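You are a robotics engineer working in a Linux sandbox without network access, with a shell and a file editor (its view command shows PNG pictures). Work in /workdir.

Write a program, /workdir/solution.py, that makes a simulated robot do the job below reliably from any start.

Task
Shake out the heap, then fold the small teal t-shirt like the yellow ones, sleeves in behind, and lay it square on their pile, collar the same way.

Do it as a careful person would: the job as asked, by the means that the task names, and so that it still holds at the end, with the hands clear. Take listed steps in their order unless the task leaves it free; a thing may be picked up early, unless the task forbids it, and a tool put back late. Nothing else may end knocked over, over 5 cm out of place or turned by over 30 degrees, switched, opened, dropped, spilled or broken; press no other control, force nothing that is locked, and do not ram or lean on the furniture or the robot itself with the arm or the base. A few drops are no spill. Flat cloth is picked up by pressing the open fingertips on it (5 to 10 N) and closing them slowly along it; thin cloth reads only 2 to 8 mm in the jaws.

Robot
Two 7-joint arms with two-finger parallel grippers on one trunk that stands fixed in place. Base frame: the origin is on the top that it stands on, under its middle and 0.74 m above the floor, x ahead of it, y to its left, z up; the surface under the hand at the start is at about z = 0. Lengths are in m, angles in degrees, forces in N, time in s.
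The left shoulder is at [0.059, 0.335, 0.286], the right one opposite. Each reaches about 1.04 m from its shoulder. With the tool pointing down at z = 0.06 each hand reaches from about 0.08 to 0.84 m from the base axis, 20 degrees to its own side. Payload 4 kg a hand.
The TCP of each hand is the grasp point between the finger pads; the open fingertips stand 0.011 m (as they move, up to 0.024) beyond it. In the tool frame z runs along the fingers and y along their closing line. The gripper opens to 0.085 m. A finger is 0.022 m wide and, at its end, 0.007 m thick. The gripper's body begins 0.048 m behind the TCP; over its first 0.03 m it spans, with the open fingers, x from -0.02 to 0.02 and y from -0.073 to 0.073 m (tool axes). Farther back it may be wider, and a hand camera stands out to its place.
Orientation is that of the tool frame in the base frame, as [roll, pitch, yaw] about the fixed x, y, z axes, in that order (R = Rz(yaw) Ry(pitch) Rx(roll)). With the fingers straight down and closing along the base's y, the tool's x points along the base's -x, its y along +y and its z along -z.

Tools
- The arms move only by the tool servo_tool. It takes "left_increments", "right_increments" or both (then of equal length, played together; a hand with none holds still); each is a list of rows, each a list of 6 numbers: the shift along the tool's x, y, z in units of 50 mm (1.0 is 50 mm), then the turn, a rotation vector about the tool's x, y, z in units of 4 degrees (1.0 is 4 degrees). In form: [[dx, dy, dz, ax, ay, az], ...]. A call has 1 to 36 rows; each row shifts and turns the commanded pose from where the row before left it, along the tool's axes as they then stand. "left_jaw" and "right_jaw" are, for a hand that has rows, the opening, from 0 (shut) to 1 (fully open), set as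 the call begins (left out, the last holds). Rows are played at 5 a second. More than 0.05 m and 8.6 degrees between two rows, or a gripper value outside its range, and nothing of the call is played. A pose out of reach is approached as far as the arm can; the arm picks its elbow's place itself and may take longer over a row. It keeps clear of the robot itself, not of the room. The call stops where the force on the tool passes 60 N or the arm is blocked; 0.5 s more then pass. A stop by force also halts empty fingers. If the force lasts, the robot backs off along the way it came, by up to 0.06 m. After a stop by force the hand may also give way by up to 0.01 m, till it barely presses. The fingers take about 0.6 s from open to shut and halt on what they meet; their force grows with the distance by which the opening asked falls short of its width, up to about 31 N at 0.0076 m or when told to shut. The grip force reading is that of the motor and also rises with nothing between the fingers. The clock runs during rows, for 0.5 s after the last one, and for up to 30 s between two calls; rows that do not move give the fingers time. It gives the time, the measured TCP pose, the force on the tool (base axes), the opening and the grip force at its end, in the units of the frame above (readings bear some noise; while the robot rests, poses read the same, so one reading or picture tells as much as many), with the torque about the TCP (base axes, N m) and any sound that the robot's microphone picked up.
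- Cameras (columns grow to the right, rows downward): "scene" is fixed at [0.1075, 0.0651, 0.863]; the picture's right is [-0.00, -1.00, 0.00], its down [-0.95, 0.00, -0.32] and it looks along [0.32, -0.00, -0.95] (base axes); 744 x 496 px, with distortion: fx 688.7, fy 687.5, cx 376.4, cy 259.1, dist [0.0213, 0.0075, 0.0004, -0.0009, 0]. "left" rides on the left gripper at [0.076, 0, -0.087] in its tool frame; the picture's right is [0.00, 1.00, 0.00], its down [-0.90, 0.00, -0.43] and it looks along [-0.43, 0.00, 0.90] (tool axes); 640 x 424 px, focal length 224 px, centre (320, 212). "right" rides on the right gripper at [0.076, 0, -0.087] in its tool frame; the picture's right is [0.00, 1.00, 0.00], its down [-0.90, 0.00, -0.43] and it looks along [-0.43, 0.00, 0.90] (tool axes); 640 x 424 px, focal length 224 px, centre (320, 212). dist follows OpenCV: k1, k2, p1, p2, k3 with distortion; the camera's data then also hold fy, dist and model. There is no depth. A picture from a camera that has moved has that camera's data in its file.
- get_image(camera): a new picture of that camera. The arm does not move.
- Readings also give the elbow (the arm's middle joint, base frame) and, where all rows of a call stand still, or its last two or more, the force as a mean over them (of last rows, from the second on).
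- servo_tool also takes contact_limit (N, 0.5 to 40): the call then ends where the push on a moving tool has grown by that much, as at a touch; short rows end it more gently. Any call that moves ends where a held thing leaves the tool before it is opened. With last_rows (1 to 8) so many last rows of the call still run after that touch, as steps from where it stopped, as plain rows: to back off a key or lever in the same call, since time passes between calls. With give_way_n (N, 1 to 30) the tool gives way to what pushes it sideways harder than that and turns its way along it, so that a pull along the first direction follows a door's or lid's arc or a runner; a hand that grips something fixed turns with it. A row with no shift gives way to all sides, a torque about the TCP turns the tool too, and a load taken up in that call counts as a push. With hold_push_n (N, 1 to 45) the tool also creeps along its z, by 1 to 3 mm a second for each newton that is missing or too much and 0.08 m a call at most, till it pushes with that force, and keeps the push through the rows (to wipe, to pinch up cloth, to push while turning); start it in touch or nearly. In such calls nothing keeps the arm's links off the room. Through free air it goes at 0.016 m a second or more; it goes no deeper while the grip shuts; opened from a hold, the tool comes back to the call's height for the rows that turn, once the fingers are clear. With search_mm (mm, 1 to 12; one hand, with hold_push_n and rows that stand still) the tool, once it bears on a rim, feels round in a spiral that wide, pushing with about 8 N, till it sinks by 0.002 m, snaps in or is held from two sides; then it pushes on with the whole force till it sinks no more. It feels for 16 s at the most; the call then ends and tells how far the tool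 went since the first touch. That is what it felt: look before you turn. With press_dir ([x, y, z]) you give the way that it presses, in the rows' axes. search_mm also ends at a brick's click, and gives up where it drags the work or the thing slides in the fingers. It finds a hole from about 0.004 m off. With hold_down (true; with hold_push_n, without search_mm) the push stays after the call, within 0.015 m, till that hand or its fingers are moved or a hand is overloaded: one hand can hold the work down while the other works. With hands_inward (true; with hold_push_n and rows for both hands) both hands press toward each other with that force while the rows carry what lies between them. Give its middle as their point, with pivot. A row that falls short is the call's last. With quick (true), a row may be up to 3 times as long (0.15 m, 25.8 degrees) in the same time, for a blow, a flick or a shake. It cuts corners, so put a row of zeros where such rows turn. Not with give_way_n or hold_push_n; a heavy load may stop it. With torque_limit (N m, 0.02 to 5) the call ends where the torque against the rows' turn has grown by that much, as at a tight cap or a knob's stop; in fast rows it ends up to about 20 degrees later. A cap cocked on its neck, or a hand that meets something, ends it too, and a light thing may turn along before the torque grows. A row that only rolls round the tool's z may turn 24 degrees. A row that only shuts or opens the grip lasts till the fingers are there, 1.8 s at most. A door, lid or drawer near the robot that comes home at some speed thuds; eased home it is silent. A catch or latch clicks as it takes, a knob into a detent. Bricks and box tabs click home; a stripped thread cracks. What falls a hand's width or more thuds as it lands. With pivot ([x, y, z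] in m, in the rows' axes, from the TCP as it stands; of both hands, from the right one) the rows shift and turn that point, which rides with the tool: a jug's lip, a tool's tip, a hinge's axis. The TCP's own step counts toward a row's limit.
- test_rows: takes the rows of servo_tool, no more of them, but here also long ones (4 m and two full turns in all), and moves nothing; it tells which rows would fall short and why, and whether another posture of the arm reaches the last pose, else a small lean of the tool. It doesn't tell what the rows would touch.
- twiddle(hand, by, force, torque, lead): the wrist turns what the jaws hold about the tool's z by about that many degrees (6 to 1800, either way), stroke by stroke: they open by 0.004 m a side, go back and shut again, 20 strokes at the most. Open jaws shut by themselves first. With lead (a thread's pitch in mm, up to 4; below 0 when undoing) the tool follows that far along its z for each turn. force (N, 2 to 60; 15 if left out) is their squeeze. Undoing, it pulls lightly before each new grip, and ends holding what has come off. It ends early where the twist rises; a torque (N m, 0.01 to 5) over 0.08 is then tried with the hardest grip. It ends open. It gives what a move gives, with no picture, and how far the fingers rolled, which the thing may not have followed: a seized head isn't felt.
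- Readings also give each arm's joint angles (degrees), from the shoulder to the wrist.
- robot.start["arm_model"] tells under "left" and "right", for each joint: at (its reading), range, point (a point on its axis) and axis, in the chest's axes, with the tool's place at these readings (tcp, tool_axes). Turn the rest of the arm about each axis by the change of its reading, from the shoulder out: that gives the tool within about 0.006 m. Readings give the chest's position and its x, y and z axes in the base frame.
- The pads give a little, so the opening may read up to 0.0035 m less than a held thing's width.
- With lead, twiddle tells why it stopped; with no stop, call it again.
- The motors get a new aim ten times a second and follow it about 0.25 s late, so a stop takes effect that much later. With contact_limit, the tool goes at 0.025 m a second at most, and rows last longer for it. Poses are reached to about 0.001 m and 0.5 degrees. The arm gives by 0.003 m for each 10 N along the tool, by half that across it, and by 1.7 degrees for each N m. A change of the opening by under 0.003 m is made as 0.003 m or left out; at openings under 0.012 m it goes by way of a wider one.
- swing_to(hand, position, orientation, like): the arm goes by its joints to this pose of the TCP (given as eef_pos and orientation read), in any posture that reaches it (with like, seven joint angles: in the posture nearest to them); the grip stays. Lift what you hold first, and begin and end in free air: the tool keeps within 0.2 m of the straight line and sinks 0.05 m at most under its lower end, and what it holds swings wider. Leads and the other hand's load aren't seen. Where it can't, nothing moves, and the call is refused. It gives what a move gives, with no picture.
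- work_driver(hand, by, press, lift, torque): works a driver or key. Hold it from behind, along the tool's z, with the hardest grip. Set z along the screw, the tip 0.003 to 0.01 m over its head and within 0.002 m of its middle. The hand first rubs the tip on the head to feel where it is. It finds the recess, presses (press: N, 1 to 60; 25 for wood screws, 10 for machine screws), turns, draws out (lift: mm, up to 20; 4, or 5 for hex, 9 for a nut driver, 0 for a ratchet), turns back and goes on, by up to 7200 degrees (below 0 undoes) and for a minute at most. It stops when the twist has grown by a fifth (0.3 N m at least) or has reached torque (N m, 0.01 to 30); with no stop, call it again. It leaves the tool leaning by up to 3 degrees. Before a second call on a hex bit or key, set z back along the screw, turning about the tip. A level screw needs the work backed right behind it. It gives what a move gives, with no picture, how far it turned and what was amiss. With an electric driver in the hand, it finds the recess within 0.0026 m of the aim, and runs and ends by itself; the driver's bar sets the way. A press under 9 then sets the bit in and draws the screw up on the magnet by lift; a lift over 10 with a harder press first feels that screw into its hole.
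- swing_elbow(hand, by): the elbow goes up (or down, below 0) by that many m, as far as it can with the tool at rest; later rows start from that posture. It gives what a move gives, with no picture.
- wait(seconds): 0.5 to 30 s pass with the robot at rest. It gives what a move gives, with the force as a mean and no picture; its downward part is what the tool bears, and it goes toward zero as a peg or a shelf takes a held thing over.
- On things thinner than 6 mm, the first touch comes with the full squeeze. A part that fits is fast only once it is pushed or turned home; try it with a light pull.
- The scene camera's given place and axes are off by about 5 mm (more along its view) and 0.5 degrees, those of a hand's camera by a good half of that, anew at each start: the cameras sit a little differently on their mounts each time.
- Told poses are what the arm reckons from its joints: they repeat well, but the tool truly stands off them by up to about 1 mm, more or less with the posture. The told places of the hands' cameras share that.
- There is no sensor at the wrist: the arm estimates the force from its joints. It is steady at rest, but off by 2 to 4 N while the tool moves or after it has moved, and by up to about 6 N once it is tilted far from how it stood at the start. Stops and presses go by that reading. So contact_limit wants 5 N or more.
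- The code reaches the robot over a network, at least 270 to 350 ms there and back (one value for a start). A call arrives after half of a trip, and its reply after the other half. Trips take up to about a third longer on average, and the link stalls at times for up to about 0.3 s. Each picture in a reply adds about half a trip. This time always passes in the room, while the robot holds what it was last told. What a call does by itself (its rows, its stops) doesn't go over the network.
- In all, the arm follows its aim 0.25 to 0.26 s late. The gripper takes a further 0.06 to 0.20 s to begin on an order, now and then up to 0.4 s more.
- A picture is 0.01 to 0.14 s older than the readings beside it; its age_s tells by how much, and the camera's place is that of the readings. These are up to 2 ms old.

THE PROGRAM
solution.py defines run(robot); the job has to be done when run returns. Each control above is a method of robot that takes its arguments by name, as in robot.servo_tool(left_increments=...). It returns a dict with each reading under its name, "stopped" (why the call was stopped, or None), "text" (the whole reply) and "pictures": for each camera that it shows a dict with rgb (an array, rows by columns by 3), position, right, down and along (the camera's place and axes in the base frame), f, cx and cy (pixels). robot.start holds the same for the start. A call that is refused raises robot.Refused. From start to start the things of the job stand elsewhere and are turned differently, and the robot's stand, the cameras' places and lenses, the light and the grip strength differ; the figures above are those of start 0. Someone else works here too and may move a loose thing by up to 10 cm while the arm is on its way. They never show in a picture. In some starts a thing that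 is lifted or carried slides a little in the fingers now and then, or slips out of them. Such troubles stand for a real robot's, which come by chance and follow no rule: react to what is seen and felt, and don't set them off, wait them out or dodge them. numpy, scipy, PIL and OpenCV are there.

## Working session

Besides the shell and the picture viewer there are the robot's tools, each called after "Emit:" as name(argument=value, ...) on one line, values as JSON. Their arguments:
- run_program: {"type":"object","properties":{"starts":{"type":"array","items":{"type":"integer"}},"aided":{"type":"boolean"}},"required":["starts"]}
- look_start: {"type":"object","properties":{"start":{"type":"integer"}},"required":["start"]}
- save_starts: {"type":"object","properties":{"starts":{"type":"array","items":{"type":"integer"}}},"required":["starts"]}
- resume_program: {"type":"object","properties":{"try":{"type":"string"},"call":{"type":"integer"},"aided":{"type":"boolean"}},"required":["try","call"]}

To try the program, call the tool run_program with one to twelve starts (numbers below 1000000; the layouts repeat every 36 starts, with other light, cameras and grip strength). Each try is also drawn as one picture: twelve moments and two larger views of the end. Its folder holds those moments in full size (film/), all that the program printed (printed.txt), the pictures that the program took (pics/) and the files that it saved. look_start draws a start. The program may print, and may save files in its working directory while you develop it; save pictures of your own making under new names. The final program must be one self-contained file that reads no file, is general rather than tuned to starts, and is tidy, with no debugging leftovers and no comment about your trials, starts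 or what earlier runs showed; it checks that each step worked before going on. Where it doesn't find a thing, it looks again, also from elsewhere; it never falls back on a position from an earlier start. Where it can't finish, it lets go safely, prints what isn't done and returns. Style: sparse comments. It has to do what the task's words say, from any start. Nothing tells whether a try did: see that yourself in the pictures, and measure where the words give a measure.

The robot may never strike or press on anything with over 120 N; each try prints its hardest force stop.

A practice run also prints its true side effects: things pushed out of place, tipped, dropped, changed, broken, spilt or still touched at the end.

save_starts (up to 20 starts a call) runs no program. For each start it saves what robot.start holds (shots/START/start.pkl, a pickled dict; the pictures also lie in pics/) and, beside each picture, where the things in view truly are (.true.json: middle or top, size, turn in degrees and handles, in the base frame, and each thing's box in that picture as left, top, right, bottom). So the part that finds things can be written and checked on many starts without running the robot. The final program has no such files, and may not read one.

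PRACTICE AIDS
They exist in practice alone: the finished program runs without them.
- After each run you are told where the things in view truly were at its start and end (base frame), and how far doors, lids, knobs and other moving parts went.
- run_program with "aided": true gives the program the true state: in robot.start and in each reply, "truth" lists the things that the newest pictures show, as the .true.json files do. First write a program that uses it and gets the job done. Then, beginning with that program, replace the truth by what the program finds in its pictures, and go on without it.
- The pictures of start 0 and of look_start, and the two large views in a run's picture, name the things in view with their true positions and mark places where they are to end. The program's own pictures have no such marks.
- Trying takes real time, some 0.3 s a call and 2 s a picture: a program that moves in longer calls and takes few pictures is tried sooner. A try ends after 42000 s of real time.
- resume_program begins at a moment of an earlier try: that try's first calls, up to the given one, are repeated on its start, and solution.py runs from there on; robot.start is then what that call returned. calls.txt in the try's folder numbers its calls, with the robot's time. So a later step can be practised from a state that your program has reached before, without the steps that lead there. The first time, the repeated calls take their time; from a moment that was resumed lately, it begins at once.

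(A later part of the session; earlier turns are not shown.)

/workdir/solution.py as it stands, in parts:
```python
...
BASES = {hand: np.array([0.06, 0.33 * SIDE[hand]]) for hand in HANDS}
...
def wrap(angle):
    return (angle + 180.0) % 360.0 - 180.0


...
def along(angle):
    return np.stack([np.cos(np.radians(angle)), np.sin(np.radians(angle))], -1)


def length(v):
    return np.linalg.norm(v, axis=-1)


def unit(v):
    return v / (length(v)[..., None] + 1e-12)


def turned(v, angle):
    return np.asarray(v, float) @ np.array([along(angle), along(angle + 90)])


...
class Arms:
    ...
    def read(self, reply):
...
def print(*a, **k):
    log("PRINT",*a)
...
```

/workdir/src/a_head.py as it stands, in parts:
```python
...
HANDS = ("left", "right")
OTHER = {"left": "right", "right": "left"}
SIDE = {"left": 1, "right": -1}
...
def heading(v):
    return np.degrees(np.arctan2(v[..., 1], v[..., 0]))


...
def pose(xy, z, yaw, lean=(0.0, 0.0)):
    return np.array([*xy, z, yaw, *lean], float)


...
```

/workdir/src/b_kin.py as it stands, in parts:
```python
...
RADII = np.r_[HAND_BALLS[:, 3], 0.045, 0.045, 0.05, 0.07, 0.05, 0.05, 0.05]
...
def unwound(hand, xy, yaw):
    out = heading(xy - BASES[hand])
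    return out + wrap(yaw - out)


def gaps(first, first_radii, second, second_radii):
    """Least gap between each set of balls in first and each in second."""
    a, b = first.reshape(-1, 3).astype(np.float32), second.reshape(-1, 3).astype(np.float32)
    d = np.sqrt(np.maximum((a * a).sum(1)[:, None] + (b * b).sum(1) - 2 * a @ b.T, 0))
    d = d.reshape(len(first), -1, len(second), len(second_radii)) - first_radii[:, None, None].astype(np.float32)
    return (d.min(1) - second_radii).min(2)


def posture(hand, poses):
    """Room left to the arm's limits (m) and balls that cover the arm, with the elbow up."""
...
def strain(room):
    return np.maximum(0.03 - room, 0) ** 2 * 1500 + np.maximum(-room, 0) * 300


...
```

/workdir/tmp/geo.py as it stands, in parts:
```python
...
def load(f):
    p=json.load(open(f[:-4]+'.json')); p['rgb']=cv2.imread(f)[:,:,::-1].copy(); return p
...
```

View /workdir/tmp/a.jpg

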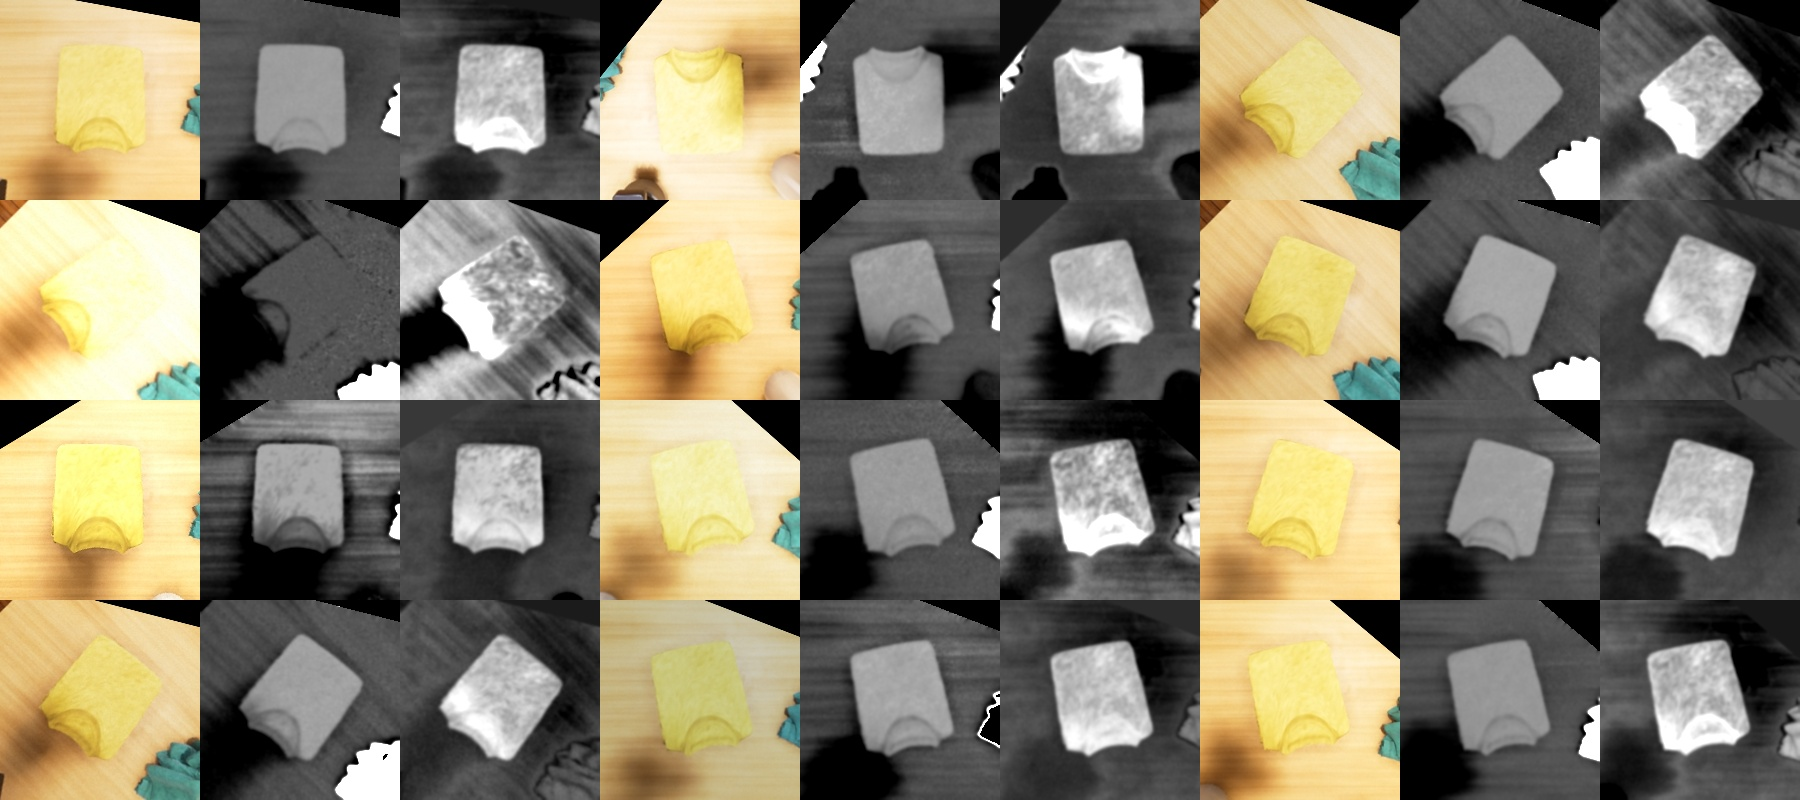

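```bash
cd /workdir && cat >> tmp/geo.py <<'E'
def truth(s):
    t=sum((json.load(open(f'/workdir/shots/{s%36}/pics/000_{c}.true.json'))['things'] for c in ('scene','left','right')),[])
    return [x for x in t if 'teal' in x['name']][0], max([x for x in t if 'yellow' in x['name']],key=lambda x:x['centre'][2])
E
sed -i "s/^    y=\[x for x in t.*/    h,y=truth(s)/" tmp/p.py; rm tmp/a.jpg; python tmp/p.py
```

```text
runs/009_start0/pics/046_scene.png
```

View /workdir/tmp/a.jpg

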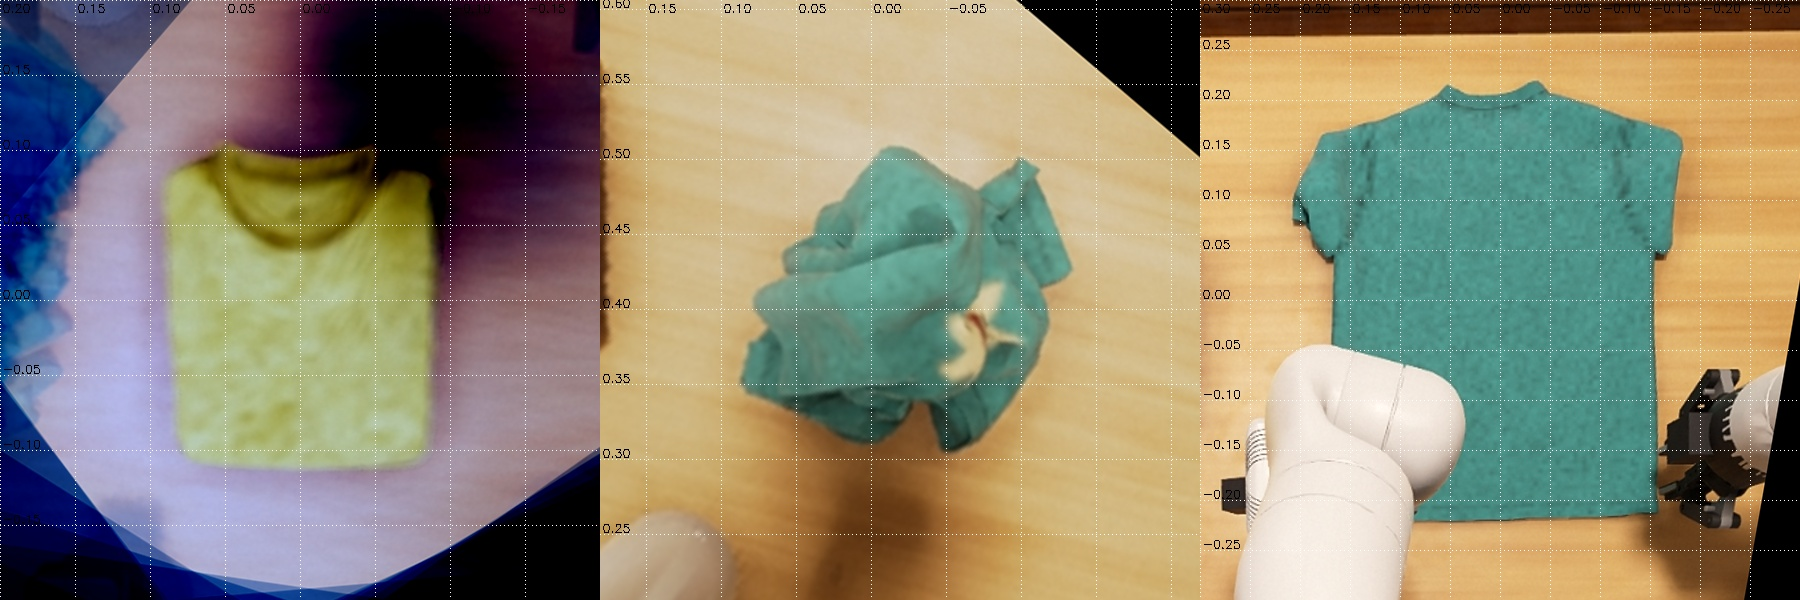

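```bash
cd /workdir && sed -n '/^def run/,$p' runs/009_start0/solution.py; sed -n '/^def run/,$p' runs/010_start0/solution.py; cat runs/009_start0/log.txt runs/009_start0/printed.txt 2>/dev/null| grep look | cut -c1-200
cat > src/d_see.py <<'E'
# ---------------------------------------------------------------- seeing

CELL = 0.0025
CORNER = np.array([-0.05, -0.85])
GRID = CORNER + CELL * np.moveaxis(np.mgrid[:400, :680], 0, -1)
PILE_TOP = 0.042


def mirrored(half):
    return np.array(half + [(u, -v) for u, v in half[::-1] if v])


def resampled(line, step):
    run = np.r_[0, np.cumsum(length(np.diff(line, axis=0)))]
    marks = np.linspace(0, run[-1], int(run[-1] / step) + 2)
    return np.c_[np.interp(marks, run, line[:, 0]), np.interp(marks, run, line[:, 1])]


def closed(line):
    return np.r_[line, line[:1]]


# Outlines as (towards the collar, to the left): a folded shirt from its middle, an open one from its hem.
FOLDED = mirrored([(0.094, 0), (0.097, 0.03), (0.104, 0.049), (0.092, 0.058), (0.082, 0.088), (0, 0.089),
                   (-0.1, 0.082), (-0.11, 0.072), (-0.112, 0)])
NECKLINE = mirrored([(0.08, -0.053), (0.06, -0.045), (0.045, -0.03), (0.036, 0)])
SPREAD = mirrored([(0.422, 0), (0.435, 0.047), (0.42, 0.058), (0.385, 0.16), (0.35, 0.21), (0.265, 0.185),
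                   (0.265, 0.16), (0, 0.16), (0, 0)])


class Frame(namedtuple("Frame", "origin angle")):
    def world(self, points):
        return self.origin + turned(points, self.angle)

    def local(self, points):
        return turned(points - self.origin, -self.angle)


def sample(raster, points):
    cells = np.moveaxis((np.atleast_2d(points) - CORNER) / CELL, -1, 0)
    return ndimage.map_coordinates(raster, cells, order=1, output=float, mode="nearest")


def filled(polygon):
    cells = np.round((polygon - CORNER) / CELL).astype(np.int32)[:, ::-1]
    return cv2.fillPoly(np.zeros(GRID.shape[:2], np.uint8), [cells.copy()], 1) > 0


def depth(mask):
    """How far each cell lies inside the mask (m); below 0 outside."""
    inside, outside = (cv2.distanceTransform(m.astype(np.uint8), cv2.DIST_L2, 5) for m in (mask, ~mask))
    return np.clip(np.where(mask, inside - 0.5, 0.5 - outside), -1e4, 1e4) * CELL


def grown(mask, by):
    return depth(mask) > -by


def main_part(mask, weight=1.0):
    labels, count = ndimage.label(mask)
    return labels == np.bincount(labels.ravel(), (mask * weight).ravel())[1:].argmax() + 1 if count else mask


def project(picture, points):
    d = points - picture["position"]
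    ahead = np.maximum(d @ picture["along"], 1e-3)
    x, y = d @ picture["right"] / ahead, d @ picture["down"] / ahead
    if picture.get("dist") is not None:
        k1, k2, p1, p2, k3 = picture["dist"]
        r = np.minimum(x * x + y * y, 1.5)
        gain = 1 + k1 * r + k2 * r ** 2 + k3 * r ** 3
        x, y = x * gain + 2 * p1 * x * y + p2 * (r + 2 * x * x), y * gain + p1 * (r + 2 * y * y) + 2 * p2 * x * y
    return picture["f"] * x + picture["cx"], picture.get("fy", picture["f"]) * y + picture["cy"]


def colours(picture, points, on_hand=True):
    """The picture's colours at a raster of points, and which of them it shows."""
    u, v = (np.clip(w, -9, 9999).astype(np.float32) for w in project(picture, points))
    rows, columns = picture["rgb"].shape[:2]
    seen = (u > 1) & (u < columns - 2) & (v > 1) & (v < rows - 2)
    if on_hand:
        seen &= v < picture["cy"] + 18 + np.maximum(np.abs(u - picture["cx"]) - 115, 0)
    return cv2.remap(np.asarray(picture["rgb"], np.float32), u, v, cv2.INTER_LINEAR), seen


def from_above(picture, z, on_hand=True):
    return colours(picture, np.dstack([GRID, np.full(GRID.shape[:2], z)]), on_hand)


def tealness(rgb):
    red, green, blue = np.moveaxis(cv2.GaussianBlur(rgb, (0, 0), 0.7), -1, 0)
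    return 0.6 * green + 0.35 * blue - red - 4


def find_table(pictures):
    """The table is the bright, convex area on which all pictures agree."""
    bright, dark = np.zeros((2, *GRID.shape[:2]), bool)
    near = length(GRID - [0.3, 0]) < 0.2
    for picture in pictures:
        rgb, seen = from_above(picture, 0)
        red, green, blue = np.moveaxis(cv2.GaussianBlur(rgb, (0, 0), 1), -1, 0)
        light = green > 0.6 * np.percentile(green[seen & near], 70)
        bright |= seen & light
        dark |= seen & ~light & (tealness(rgb) < 0)
    core = grown(main_part(grown(bright & ~dark, -0.06)), 0.06)
    known = np.r_[GRID[core], [base + offset for base in BASES.values() for offset in 0.05 * along(np.arange(0, 360, 45))]]
    return filled(cv2.convexHull(known.astype(np.float32))[:, 0])


def pile_evidence(picture, table, on_hand=True):
    """Rasters of edges towards yellow (two) and of dark seams."""
    rgb, seen = from_above(picture, PILE_TOP - 0.004, on_hand)
    red, green, blue = np.moveaxis(cv2.GaussianBlur(rgb, (0, 0), 1.3), -1, 0)
    hue = np.degrees(np.arctan2(1.732 * (green - blue), np.maximum(2 * red - green - blue, 1)))
    slope = np.array(np.gradient(hue + 0.2 * (green - blue)))
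    seams = np.tanh((cv2.GaussianBlur(green + blue, (0, 0), 4) - green - blue) / 10)
    usable = grown(seen & table & (tealness(rgb) < 0), -0.008)
    return np.array([*(slope / np.sqrt((slope ** 2).sum(0) + 2.0)), seams], np.float32) * usable


def pile_marks():
    rim, seam = resampled(closed(FOLDED), 0.005), resampled(NECKLINE, 0.005)
    return (rim[1:] + rim[:-1]) / 2, turned(unit(np.diff(rim, axis=0)), 90), seam


def pile_score(evidence, frame):
    rim, inward, seam = pile_marks()
    rim, inward = frame.world(rim), turned(inward, frame.angle)
    edges = sample(evidence[0], rim) * inward[:, 0] + sample(evidence[1], rim) * inward[:, 1]
    return edges.mean() + 0.2 * sample(evidence[2], frame.world(seam)).mean()


def refined(score, frame):
    """The nearby frame with the highest score, after that score."""
    def moved(p):
        return Frame(frame.origin + p[:2] * 0.005, frame.angle + p[2] * 2)

    best = minimize(lambda p: -score(moved(p)), np.zeros(3), method="Nelder-Mead",
                    options=dict(initial_simplex=np.r_[np.zeros((1, 3)), np.eye(3)], xatol=0.03, fatol=1))
    return -best.fun, moved(best.x)


def find_pile(evidence):
    """Score, lead over the opposite collar direction, and frame of the best match to a folded shirt."""
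    rim, inward, _ = pile_marks()
    soft = [cv2.GaussianBlur(layer, (0, 0), 1.5)[::2, ::2] for layer in evidence[:2]]
    peaks = []
    for angle in range(0, 360, 8):
        cells = tuple(np.round(turned(rim, angle) / (2 * CELL)).astype(int).T + 30)
        match = 0
        for layer, weights in zip(soft, turned(inward, angle).T):
            kernel = np.zeros((61, 61), np.float32)
            np.add.at(kernel, cells, weights)
            match = match + cv2.filter2D(layer, -1, kernel, borderType=cv2.BORDER_CONSTANT)
        peaks.append((match.max(), angle, GRID[::2, ::2].reshape(-1, 2)[match.argmax()]))
    fits = [refined(lambda f: pile_score(evidence, f), Frame(place - along(angle) * flip / 180 * 0.015, angle + flip))
            for _, angle, place in sorted(peaks)[-3:] for flip in (0, 180)]
    score, frame = max(fits, key=lambda fit: fit[0])
    return score, score - max(s for s, f in fits if abs(wrap(f.angle - frame.angle)) > 60), frame


class Cloth:
    """The teal shirt as seen from above."""

    def __init__(self, picture, table, z=0.005):
        rgb, seen = from_above(picture, z)
        strength = tealness(rgb)
        teal = seen & (strength > 0) & grown(table, 0.04)
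        teal &= main_part(grown(teal, 0.004), np.maximum(strength, 0))
        self.mask = grown(grown(ndimage.binary_fill_holes(teal), -0.003), 0.003)
        self.area = self.mask.sum() * CELL ** 2
        self.found = self.area > 0.008
        if self.found:
            self.whole = bool(seen[grown(self.mask, 0.008)].all())
            self.depth = depth(self.mask)
            self.pattern = self.mask & (strength < -8)
            rim = max(cv2.findContours(self.mask.astype(np.uint8), cv2.RETR_EXTERNAL, cv2.CHAIN_APPROX_NONE)[0], key=len)
            rim = resampled(closed(CORNER + CELL * rim[:, 0, ::-1]), CELL)[:-1]
            self.rim = ndimage.gaussian_filter1d(rim, 1, axis=0, mode="wrap")
            self.middle = (rim.min(0) + rim.max(0)) / 2

    def shows_print(self):
        return self.pattern.sum() * CELL ** 2 > 0.001

    def covers(self, frame, u, v):
        """The share of a rectangle in the frame that is cloth."""
        points = np.array(list(product(np.linspace(*u, 10), np.linspace(*v, 10))))
        return (sample(self.depth, frame.world(points)) > 0).mean()

    def corners(self):
        """Place, inward direction and turn (degrees) of each corner that sticks out."""
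        ahead, behind = unit(np.roll(self.rim, -10, 0) - self.rim), unit(np.roll(self.rim, 10, 0) - self.rim)
        inward = unit(ahead + behind)
        turn = np.degrees(np.arccos(np.clip(-(ahead * behind).sum(1), -1, 1)))
        turn *= sample(self.depth, self.rim + 0.008 * inward) > 0
        peaks = (turn == ndimage.maximum_filter1d(turn, 17, mode="wrap")) & (turn > 25)
        return [Corner(self.rim[i], inward[i], turn[i]) for i in np.flatnonzero(peaks)]


Corner = namedtuple("Corner", "place inward turn")


E
cat > tmp/t1.py <<'E'
import sys,glob,time; sys.path.insert(0,'tmp')
import geo
exec(''.join(open(f'src/{n}.py').read() for n in ('a_head','b_kin','c_arms','d_see')))
def L(f):
    p=geo.load(f)
    for k in ('position','right','down','along'): p[k]=np.array(p[k])
    return p
ims=[]
for s in range(36,48):
    P=[L(f) for f in sorted(glob.glob(f'runs/014_start{s}/pics/*.png'))]
    h,y=geo.truth(s); t0=time.time()
    table=find_table(P[3:5]); T=Frame(np.array(y['centre'][:2]),y['yaw']+90)
    out=[]
    for ev in (pile_evidence(P[3],table)+pile_evidence(P[4],table),pile_evidence(P[6],table),pile_evidence(P[5],table,False)):
        sc,lead,f=find_pile(ev); out.append('%.2f %.2f %s %.1f'%(sc,lead,(T.local(f.origin)*1000).round().astype(int),wrap(f.angle-T.angle)))
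    c=Cloth(P[7],table)
    print(s,*out,'%.4f'%c.area,c.whole,len(c.corners()),'%.1fs'%(time.time()-t0),sep=' | ')
    im=np.maximum(from_above(P[3],0)[0]*from_above(P[3],0)[1][...,None],from_above(P[4],0)[0]*from_above(P[4],0)[1][...,None]); im[np.abs(depth(table))<.005]=[255,0,255]; im[np.abs(c.depth)<.003]=[255,0,0]
    ims.append(cv2.resize(im[::-1,::-1,::-1],None,fx=.6,fy=.6,interpolation=cv2.INTER_AREA))
cv2.imwrite('tmp/a.jpg',np.vstack([np.hstack(ims[i:i+4]) for i in range(0,12,4)]))
E
rm -f tmp/a.jpg; python tmp/t1.py
```

```text
def run(robot):
    b = Bot(robot)
    b.look("scene"); oc=np.array(b.truth[0]["own_corners"])[:,:2]
    w=0.03
    e=unit(oc[1]-oc[0]); up=np.array([e[1],-e[0]])
    P=dict(left=oc[1]-e*0.003+up*0.005,right=oc[0]+e*0.003+up*0.005); Y=dict(left=heading(e),right=heading(-e))
    def at(z): return {h:pose(P[h],z,Y[h]) for h in HANDS}
    b.go(at(0.1),jaw=w,step=0.1)
    b.go(at(0.06),at(tipz(w)+0.002),turn=8)
    b.still(HANDS,2,hold_push_n=7)
    b.still(HANDS,1,jaw=0,hold_push_n=7)
    b.look("left")
    sep=np.linalg.norm(P["left"]-P["right"])
    def pair(x,yc,sep,z,ln=30): return dict(left=pose([x,yc+sep/2],z,90,[0,-ln]),right=pose([x,yc-sep/2],z,-90,[0,ln]))
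    b.go(pair(0.48,-0.07,sep,0.2,15),pair(0.45,-0.12,sep,0.52,35),turn=8)
    b.look("scene")
    b.go(pair(0.66,-0.12,sep,0.44,35),turn=8)
    b.look("scene")
    b.go(pair(0.22,-0.12,sep,0.04,0),turn=8)
    b.still(HANDS,1,jaw=0.03)
    b.go(pair(0.22,-0.12,sep+.02,0.1,0),pair(0.42,-0.12,sep+.3,0.3,0),step=0.1)
    b.look("scene");b.look("left");b.look("right")
def run(robot):
    b = Bot(robot)
    b.go(dict(left=pose([.3,.1],.25,90),right=pose([.4,-.35],.25,-90)),step=.1)
    park(b)
    yc=-0.123
    def m(p,s): return [p[0],2*(yc+s*0.092)-p[1]-s*0.0]
    A,B=[0.245,0.033],[0.585,0.05]
    fold(b,A,B,m(A,1),m(B,1),0.75)
    A,B=[0.247,-0.279],[0.585,-0.298]
    fold(b,A,B,m(A,-1),m(B,-1),0.75)
look scene real 1.0 [([[0.391, -0.193, 0.002], [0.457, 0.101, 0.002], [0.67, 0.111, 0.002], [0.635, -0.329, 0.002]], [0.546, -0.104, 0.006], 0.65, 0.026)]
look left real 3.6 [([[0.398, -0.198, 0.003], [0.462, 0.099, 0.003], [0.66, 0.119, 0.001], [0.634, -0.33, 0.002]], [0.542, -0.101, 0.006], 0.65, 0.025)]
look scene real 3.2 [([[0.452, -0.26, 0.493], [0.45, 0.015, 0.495], [0.436, 0.037, 0.152], [0.425, -0.261, 0.153]], [0.464, -0.121, 0.089], 0.15, 0.519)]
look scene real 2.8 [([[0.659, -0.258, 0.416], [0.66, 0.017, 0.42], [0.667, 0.031, 0.076], [0.648, -0.264, 0.075]], [0.681, -0.116, 0.014], 0.16, 0.444)]
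look scene real 0.9 [([[0.232, -0.28, 0.008], [0.235, 0.035, 0.01], [0.544, 0.05, 0.001], [0.579, -0.256, 0.001]], [0.656, -0.119, 0.002], 0.93, 0.028)]
look left real 0.7 [([[0.232, -0.28, 0.008], [0.235, 0.035, 0.01], [0.544, 0.05, 0.001], [0.579, -0.256, 0.001]], [0.656, -0.119, 0.002], 0.93, 0.028)]
look right real 0.6 [([[0.232, -0.28, 0.008], [0.235, 0.035, 0.01], [0.544, 0.05, 0.001], [0.579, -0.256, 0.001]], [0.656, -0.119, 0.002], 0.93, 0.028)]
36 | 2.12 0.54 [2 0] 1.9 | 1.12 0.30 [2 1] 1.5 | 1.12 0.30 [3 1] 1.3 | 0.0301 | True | 9 | 1.5s
37 | 1.64 0.54 [8 2] 1.6 | 1.13 0.31 [4 2] 1.1 | 1.10 0.26 [ 0 -4] 1.3 | 0.0308 | True | 8 | 1.6s
38 | 1.88 0.55 [ 5 -3] 1.3 | 1.12 0.30 [ 2 -3] 0.8 | 0.32 0.02 [-181  730] 86.3 | 0.0304 | True | 10 | 1.6s
39 | 0.92 0.26 [6 4] 0.2 | 0.75 0.26 [ 1 -4] 1.7 | 1.13 0.30 [-2  2] 1.9 | 0.0305 | True | 8 | 1.7s
40 | 0.87 0.22 [-3  7] -1.1 | 1.11 0.30 [-1  3] 1.3 | 0.28 0.06 [10  8] 0.1 | 0.0284 | True | 8 | 1.5s
41 | 1.76 0.34 [0 2] 0.7 | 1.12 0.27 [ 0 -1] 0.7 | 1.08 0.29 [ 0 -4] -0.1 | 0.0307 | True | 9 | 1.6s
42 | 1.01 0.14 [4 0] 4.2 | 1.14 0.33 [ 1 -4] 0.9 | 0.80 0.13 [ 6 12] 1.2 | 0.0312 | True | 9 | 1.5s
43 | 1.70 0.44 [-2  3] 2.1 | 1.07 0.30 [0 4] 1.4 | 0.41 0.06 [10  9] 2.9 | 0.0303 | True | 10 | 1.5s
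44 | 1.90 0.46 [1 3] 1.4 | 1.12 0.32 [4 2] 1.2 | 1.13 0.28 [12 11] 0.8 | 0.0306 | True | 9 | 1.5s
45 | 1.87 0.48 [2 2] 1.6 | 1.12 0.29 [2 0] 1.1 | 0.87 0.19 [-1  1] 1.2 | 0.0299 | True | 9 | 1.5s
46 | 2.00 0.47 [3 4] 1.9 | 1.12 0.28 [1 3] 1.4 | 1.13 0.28 [10 -7] 1.9 | 0.0297 | True | 8 | 1.5s
47 | 1.63 0.34 [-3 -4] 0.9 | 1.12 0.31 [-2 -4] 1.1 | 1.12 0.28 [8 6] 1.7 | 0.0306 | True | 10 | 1.5s[ WARN:0@20.084] global loadsave.cpp:1063 imwrite_ Unsupported depth image for selected encoder is fallbacked to CV_8U.
```

View /workdir/tmp/a.jpg

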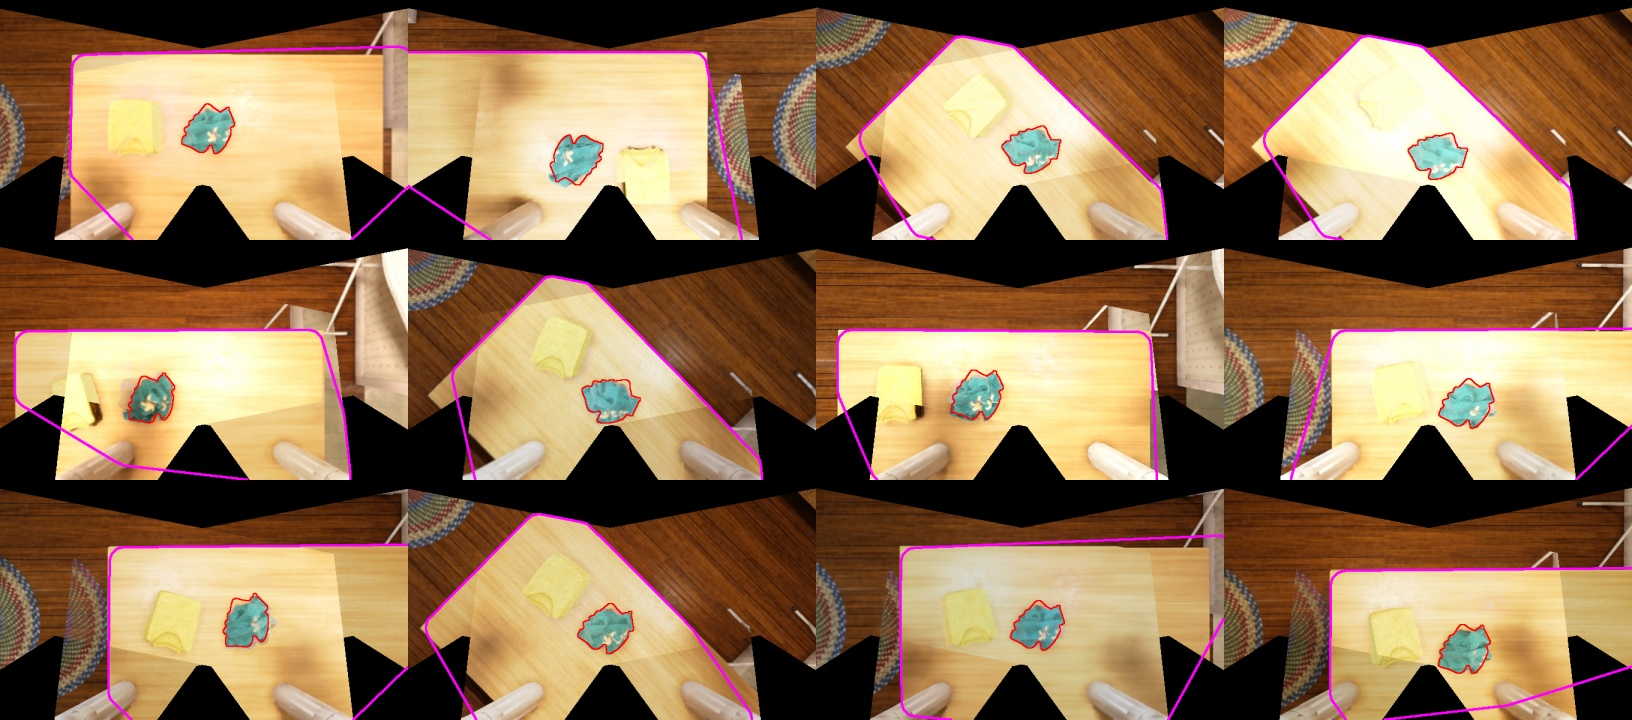

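```bash
cd /workdir && python - <<'E'
s=open('src/d_see.py').read()
a=s.index('    known = np.r_[GRID[core]'); b=s.index('def pile_evidence')
s=s[:a]+'''    border, table = dark & grown(core, 0.004), np.ones_like(core)
    for _ in range(5):
        lines = cv2.HoughLines(border.astype(np.uint8), 2, np.radians(0.5), 100)
        if lines is None:
            break
        offset, angle = lines[0].ravel()[:2]
        beyond = (GRID - CORNER) @ [np.sin(angle), np.cos(angle)] - offset * CELL
        beyond *= -np.sign(beyond[core].mean())
        border &= np.abs(beyond) > 0.02
        if (beyond[core] > 0).mean() < 0.1:
            table &= beyond < 0
    return table & grown(core, 0.3)


'''+s[b:]
s=s.replace("The table is the bright, convex area on which all pictures agree.","The table is the bright area on which all pictures agree, up to its straight edges.")
open('src/d_see.py','w').write(s)
E
cat > src/e_plan.py <<'E'
# ---------------------------------------------------------------- planning for two hands

# Two grips at a height; the fingers may be tilted about the line between them by one of the tilts.
Hold = namedtuple("Hold", "a b z tilts")
Plan = namedtuple("Plan", "cost hands legs")
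UPRIGHT, SCOOP, NEAR_UPRIGHT, ANY_TILT = (0,), (10, 18), (-15, 0, 15), (-36, -18, 0, 18, 36)
ORDERS = (HANDS, HANDS[::-1])


def hold_across(frame, u, half, z, tilts=ANY_TILT):
    return Hold(*frame.world([(u, half), (u, -half)]), z, tilts)


def hand_options(hand, place, hold, inward, yaws, keep):
    """For each yaw the best few poses of one hand, with their costs and balls."""
    slant, tilt = np.array(list(product((-30, -15, 0, 10, 20, 30, 40), hold.tilts))).T
    leans = np.outer(slant, inward) + np.outer(tilt, along(heading(hold.a - hold.b) - 90))
    poses = np.array([pose(place, hold.z, yaw, lean) for yaw in yaws for lean in leans])
    room, balls = posture(hand, poses)
    liking = ((slant - 5) / 35) ** 2 * (0.3 if hold.tilts == ANY_TILT else 1)
    liking += ((tilt - hold.tilts[len(hold.tilts) // 2]) / 45) ** 2
    costs = strain(room).reshape(len(yaws), -1) + liking
    best = (costs.argsort(1)[:, :keep] + np.arange(len(yaws))[:, None] * len(leans)).ravel()
    return poses[best], costs.ravel()[best], balls[best]


def in_between(first, second, hands):
    """Holds that lead up to the second one without crossing the arms."""
    def state(hold):
        line = (hold.a - hold.b) * SIDE[hands[0]]
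        return np.array([*(hold.a + hold.b) / 2, hold.z, wrap(heading(line) - 90), length(line) / 2])

    start, change = state(first), state(second) - state(first)
    count = int(max(length(change[:3]) / 0.15, abs(change[3]) / 25)) + 1
    states = [start + change * k / count for k in range(1, count)]
    return [hold_across(Frame(s[:2], s[3]), 0, s[4] * SIDE[hands[0]], s[2]) for s in states] + [second]


def plan_holds(holds, hands, dense=True, at=None, keep=7):
    """Poses for holds[i] and the way there are legs[i]; hands[0] has grip a. With at, the grips are taken already."""
    legs = [holds[:1]] + [in_between(a, b, hands) if dense else [b] for a, b in zip(holds, holds[1:])]
    offsets, steps = {}, []
    for hold in sum(legs, []):
        places = dict(zip(hands, hold[:2]))
        facing = wrap(heading(places["left"] - places["right"]) - 90)
        options = []
        for hand in HANDS:
            if hand not in offsets:
                yaws = [at[hand][3]] if at else [unwound(hand, places[hand], facing + turn) for turn in (90, -90)]
                offsets[hand] = np.array(yaws) - facing
            inward = unit(places[OTHER[hand]] - places[hand])
            options.append(hand_options(hand, places[hand], hold, inward, facing + offsets[hand], keep))
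        (left, cost_l, balls_l), (right, cost_r, balls_r) = options
        costs = cost_l[:, None] + cost_r + strain(gaps(balls_l, RADII, balls_r, RADII) - 0.005)
        costs = costs.reshape(-1, keep, len(right) // keep, keep).transpose(0, 2, 1, 3)
        steps.append((left.reshape(-1, keep, 6), right.reshape(-1, keep, 6), costs))
    totals = sum(costs.min((2, 3)) for _, _, costs in steps)
    i, j = np.unravel_index(totals.argmin(), totals.shape)
    if not dense:
        return Plan(totals[i, j], hands, None)
    path = iter(smoothest([(np.array(list(product(left[i], right[j]))), costs[i, j].ravel()) for left, right, costs in steps]))
    return Plan(totals[i, j], hands, [[dict(zip(HANDS, next(path))) for _ in leg] for leg in legs])


def smoothest(steps):
    """Pick one pair of poses from each step, so that the costs and the changes of lean stay small."""
    total, links = steps[0][1], []
    for (before, _), (pairs, costs) in zip(steps, steps[1:]):
        sums = total[:, None] + (((before[:, None, :, 4:] - pairs[:, :, 4:]) / 40) ** 2).sum((2, 3))
        links.append(sums.argmin(0))
        total = sums.min(0) + costs
    picks = [total.argmin()]
    for link in links[::-1]:
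        picks.append(link[picks[-1]])
    return [pairs[pick] for (pairs, _), pick in zip(steps, picks[::-1])]


def best_plan(holds, dense=True):
    return min((plan_holds(holds, hands, dense) for hands in ORDERS), key=lambda plan: plan.cost)


E
cat > tmp/lib.py <<'E'
import sys,glob,time,json,pickle; sys.path.insert(0,'/workdir/tmp')
import geo,os
exec(''.join(open(f).read() for f in sorted(glob.glob('/workdir/src/[a-w]_*.py'))))
def L(f):
    p=geo.load(f)
    for k in ('position','right','down','along'): p[k]=np.array(p[k])
    return p
E
cat > tmp/t2.py <<'E'
exec(open('tmp/lib.py').read())
t0=time.time()
xs=np.arange(.27,.6,.04); ys=np.arange(-.35,.36,.05); an=np.arange(-180,180,15)
K=np.zeros((len(xs),len(ys),len(an),4))
for i,j,k in np.ndindex(K.shape[:3]):
    f=Frame(np.array([xs[i],ys[j]])-along(an[k])*.217,an[k])
    c=0
    for s in (1,-1):
        c+=best_plan([Hold(*f.world([(.013,s*.15),(.34,s*.185)]),0,UPRIGHT),Hold(*f.world([(.013,s*.05),(.34,s*.01)]),.012,NEAR_UPRIGHT)],False).cost
        if c>15: break
    if c<15: c+=best_plan([hold_across(f,.012,.075,0,UPRIGHT),hold_across(f,.38,.075,.015,NEAR_UPRIGHT)],False).cost
    K[i,j,k,0]=c
    if c<15:
        K[i,j,k,1:3]=[plan_holds([hold_across(f,.45,.15,.415),hold_across(f,.01,.15,.015,NEAR_UPRIGHT)],o,False).cost for o in ORDERS]
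print(time.time()-t0); pickle.dump((xs,ys,an,K),open('tmp/K.pkl','wb'))
E
python tmp/t2.py
cat > tmp/t3.py <<'E'
exec(open('tmp/lib.py').read())
xs,ys,an,K=pickle.load(open('tmp/K.pkl','rb'))
rim=resampled(closed(SPREAD),.03)
for s in range(36,48):
    P=[L(f) for f in sorted(glob.glob(f'runs/014_start{s}/pics/*.png'))]
    h,y=geo.truth(s); table=find_table(P[3:5]); T=Frame(np.array(y['centre'][:2]),y['yaw']+90)
    free=np.min([depth(table)-.015,-depth(filled(T.world(FOLDED)))-.035,length(GRID-[.01,0])-.09]+[length(GRID-b)-.08 for b in BASES.values()],0)
    R=[]
    for i,j,k in np.ndindex(K.shape[:3]):
        if K[i,j,k,0]>15: continue
        f=Frame(np.array([xs[i],ys[j]])-along(an[k])*.217,an[k])
        m=sample(free,f.world(rim)).min()
        if m<-.02: continue
        c=best_plan([hold_across(f,.225,.068,.01,SCOOP),hold_across(T,.135,-.068,.22),hold_across(T,-.1,-.068,.056,NEAR_UPRIGHT)],False).cost
        R.append((xs[i],ys[j],an[k],m,K[i,j,k,0],c,*K[i,j,k,1:3]))
    print(s,y['centre'][:2],len(R))
    for o in (0,1):
        for r in sorted(R,key=lambda r:r[4]+r[5]+r[6+o]+strain(r[3]+.01))[:2]: print('  ',o,np.round(r,2).tolist())
E
python tmp/t3.py
```

```text
36.242610454559326
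36 [0.414, 0.267] 361
   0 [0.47, -0.1, -15.0, 0.02, 1.62, 1.16, 1.12, 29.76]
   0 [0.43, -0.1, -90.0, 0.02, 2.13, 0.62, 1.19, 0.9]
   1 [0.39, -0.15, -120.0, 0.03, 1.36, 0.65, 5.94, 0.44]
   1 [0.43, -0.15, -120.0, 0.03, 1.5, 0.89, 4.11, 0.3]
37 [0.227, -0.124] 125
   0 [0.51, 0.15, -90.0, -0.0, 2.24, 9.45, 0.62, 13.9]
   0 [0.47, 0.15, -90.0, -0.02, 2.24, 9.43, 0.62, 4.01]
   1 [0.51, 0.15, -180.0, -0.01, 4.88, 11.07, 15.09, 0.2]
   1 [0.43, 0.15, 120.0, 0.0, 1.5, 15.41, 4.11, 0.3]
38 [0.499, 0.159] 40
   0 [0.51, 0.15, -90.0, -0.01, 2.24, 0.62, 0.62, 13.9]
   0 [0.51, 0.15, 15.0, -0.0, 1.64, 0.92, 1.27, 51.17]
   1 [0.43, 0.15, -165.0, -0.01, 1.69, 2.82, 3.85, 1.38]
   1 [0.47, 0.1, 75.0, -0.01, 1.07, 4.76, 5.52, 1.09]
39 [0.526, 0.163] 42
   0 [0.51, 0.15, 15.0, 0.0, 1.64, 0.92, 1.27, 51.17]
   0 [0.47, 0.15, 15.0, -0.01, 1.58, 1.12, 1.32, 37.82]
   1 [0.47, 0.15, -180.0, -0.01, 2.83, 6.81, 16.12, 0.17]
   1 [0.31, -0.1, -135.0, -0.02, 7.73, 0.94, 0.91, 0.36]
40 [0.269, 0.518] 190
   0 [0.35, 0.1, -105.0, 0.0, 1.79, 1.91, 0.73, 0.67]
   0 [0.35, 0.05, -105.0, 0.0, 2.68, 1.88, 0.48, 0.54]
   1 [0.35, -0.05, -105.0, 0.0, 1.64, 1.88, 2.27, 0.42]
   1 [0.35, 0.1, -105.0, 0.0, 1.79, 1.91, 0.73, 0.67]
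41 [0.493, 0.198] 19
   0 [0.47, 0.2, 15.0, -0.01, 1.97, 0.92, 1.42, 49.57]
   0 [0.51, 0.2, 15.0, -0.01, 1.96, 0.9, 1.65, 71.05]
   1 [0.47, 0.15, 75.0, -0.01, 0.55, 3.74, 21.0, 5.78]
   1 [0.43, 0.2, -165.0, -0.02, 4.04, 6.0, 11.36, 2.28]
42 [0.309, 0.481] 162
   0 [0.35, 0.1, -105.0, -0.0, 1.79, 1.42, 0.73, 0.67]
   0 [0.31, 0.1, -120.0, -0.01, 1.44, 1.91, 0.88, 0.56]
   1 [0.35, -0.05, -105.0, -0.0, 1.64, 1.39, 2.27, 0.42]
   1 [0.35, 0.1, -105.0, -0.0, 1.79, 1.42, 0.73, 0.67]
43 [0.311, 0.108] 46
   0 [0.35, 0.05, 105.0, -0.01, 1.64, 1.38, 2.27, 0.42]
   0 [0.35, 0.05, 90.0, -0.01, 2.89, 1.38, 1.71, 0.47]
   1 [0.35, 0.05, 105.0, -0.01, 1.64, 1.38, 2.27, 0.42]
   1 [0.35, 0.05, 90.0, -0.01, 2.89, 1.38, 1.71, 0.47]
44 [0.357, 0.133] 128
   0 [0.35, 0.1, -105.0, 0.01, 1.79, 0.65, 0.73, 0.67]
   0 [0.39, 0.1, -30.0, 0.01, 2.31, 0.62, 0.42, 10.09]
   1 [0.35, 0.1, -105.0, 0.01, 1.79, 0.65, 0.73, 0.67]
   1 [0.35, 0.05, -105.0, 0.01, 2.68, 0.62, 0.48, 0.54]
45 [0.497, 0.219] 21
   0 [0.47, 0.2, 15.0, -0.01, 1.97, 0.92, 1.42, 49.57]
   0 [0.51, 0.2, 15.0, -0.02, 1.96, 0.9, 1.65, 71.05]
   1 [0.47, 0.15, 75.0, -0.01, 0.55, 4.34, 21.0, 5.78]
   1 [0.43, 0.2, -165.0, -0.02, 4.04, 6.0, 11.36, 2.28]
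46 [0.371, 0.209] 179
   0 [0.43, -0.15, 90.0, 0.01, 2.16, 1.34, 0.49, 1.91]
   0 [0.39, -0.15, 90.0, 0.02, 2.47, 1.34, 0.58, 1.71]
   1 [0.43, -0.2, -105.0, 0.02, 2.02, 0.8, 22.97, 0.8]
   1 [0.39, -0.2, -120.0, 0.02, 2.12, 0.93, 18.1, 0.78]
47 [0.295, 0.129] 49
   0 [0.35, 0.15, 30.0, -0.02, 2.11, 2.88, 1.78, 2.27]
   0 [0.31, 0.1, 120.0, 0.0, 4.76, 1.64, 4.85, 0.42]
   1 [0.31, 0.15, 105.0, -0.0, 3.39, 1.65, 20.99, 1.35]
   1 [0.31, 0.1, 120.0, 0.0, 4.76, 1.64, 4.85, 0.42]
```

```bash
cd /workdir && sed -i 's/^rim=.*/rim=np.r_[resampled(closed(SPREAD),.03),list(product((.1,.21,.32),(-.06,.06)))]/; s/if m<-.02/if m<-.05/; s/\[:2\]: print/[:1]: print/' tmp/t3.py && python tmp/t3.py; python - <<'E'
import sys; sys.path.insert(0,'/workdir/tmp')
import geo
for s in range(12,36):
    h,y=geo.truth(s); print(s,h['centre'][:2],y['centre'][:2],y['yaw'],end=' | ')
E
```

```text
36 [0.414, 0.267] 457
   0 [0.47, -0.1, -15.0, 0.02, 1.62, 1.16, 1.12, 29.76]
   1 [0.39, -0.15, -120.0, 0.03, 1.36, 0.65, 5.94, 0.44]
37 [0.227, -0.124] 302
   0 [0.51, 0.15, -90.0, -0.0, 2.24, 9.45, 0.62, 13.9]
   1 [0.51, 0.15, -180.0, -0.01, 4.88, 11.07, 15.09, 0.2]
38 [0.499, 0.159] 49
   0 [0.35, -0.1, -45.0, -0.03, 2.34, 0.93, 2.36, 3.82]
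   1 [0.31, -0.1, -135.0, -0.03, 7.73, 0.94, 0.91, 0.36]
39 [0.526, 0.163] 72
   0 [0.31, -0.1, -135.0, -0.02, 7.73, 0.94, 0.91, 0.36]
   1 [0.31, -0.1, -135.0, -0.02, 7.73, 0.94, 0.91, 0.36]
40 [0.269, 0.518] 396
   0 [0.35, 0.1, -105.0, 0.0, 1.79, 1.91, 0.73, 0.67]
   1 [0.35, -0.05, -105.0, 0.0, 1.64, 1.88, 2.27, 0.42]
41 [0.493, 0.198] 26
   0 [0.35, -0.05, -45.0, -0.04, 3.74, 0.71, 2.69, 3.81]
   1 [0.35, -0.05, -45.0, -0.04, 3.74, 0.71, 2.69, 3.81]
42 [0.309, 0.481] 350
   0 [0.35, 0.1, -105.0, -0.0, 1.79, 1.42, 0.73, 0.67]
   1 [0.35, -0.05, -105.0, -0.0, 1.64, 1.39, 2.27, 0.42]
43 [0.311, 0.108] 36
   0 [0.39, -0.15, 15.0, -0.05, 6.76, 1.46, 0.58, 17.61]
   1 [0.35, -0.25, -120.0, -0.03, 4.06, 6.23, 33.24, 1.05]
44 [0.357, 0.133] 111
   0 [0.43, -0.2, -15.0, 0.01, 4.65, 1.7, 2.12, 32.84]
   1 [0.43, -0.25, -105.0, 0.01, 2.41, 1.93, 45.15, 1.08]
45 [0.497, 0.219] 42
   0 [0.31, -0.05, -135.0, -0.03, 6.13, 0.74, 1.19, 0.54]
   1 [0.31, -0.05, -135.0, -0.03, 6.13, 0.74, 1.19, 0.54]
46 [0.371, 0.209] 258
   0 [0.43, -0.15, 90.0, 0.01, 2.16, 1.34, 0.49, 1.91]
   1 [0.43, -0.2, -105.0, 0.02, 2.02, 0.8, 22.97, 0.8]
47 [0.295, 0.129] 48
   0 [0.39, -0.15, 90.0, -0.05, 2.47, 1.64, 0.58, 1.71]
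   1 [0.35, -0.25, -120.0, -0.03, 4.06, 6.74, 33.24, 1.05]
12 [0.247, 0.071] [0.458, 0.301] 49.0 | 13 [0.202, -0.04] [0.285, 0.235] 75.0 | 14 [0.305, 0.068] [0.324, 0.389] 86.0 | 15 [0.373, -0.054] [0.183, 0.158] 150.0 | 16 [0.322, -0.003] [0.517, 0.231] 32.0 | 17 [0.347, 0.05] [0.541, 0.316] 49.0 | 18 [0.231, -0.071] [0.302, 0.237] 90.0 | 19 [0.241, -0.071] [0.462, 0.158] 20.0 | 20 [0.371, 0.155] [0.339, 0.44] 119.0 | 21 [0.307, 0.149] [0.24, -0.104] -87.0 | 22 [0.28, 0.145] [0.237, -0.137] -60.0 | 23 [0.445, 0.107] [0.662, 0.299] 64.0 | 24 [0.339, -0.046] [0.396, 0.226] 102.0 | 25 [0.392, -0.064] [0.374, 0.251] 79.0 | 26 [0.318, -0.054] [0.491, 0.213] 37.0 | 27 [0.371, 0.256] [0.342, 0.555] 118.0 | 28 [0.292, 0.099] [0.343, 0.363] 79.0 | 29 [0.306, 0.288] [0.305, 0.579] 75.0 | 30 [0.287, 0.115] [0.277, 0.406] 115.0 | 31 [0.381, 0.133] [0.361, 0.451] 117.0 | 32 [0.216, -0.107] [0.449, 0.114] 64.0 | 33 [0.261, -0.075] [0.285, 0.234] 61.0 | 34 [0.252, -0.145] [0.3, 0.107] 84.0 | 35 [0.446, 0.004] [0.405, 0.28] 82.0 | 
```

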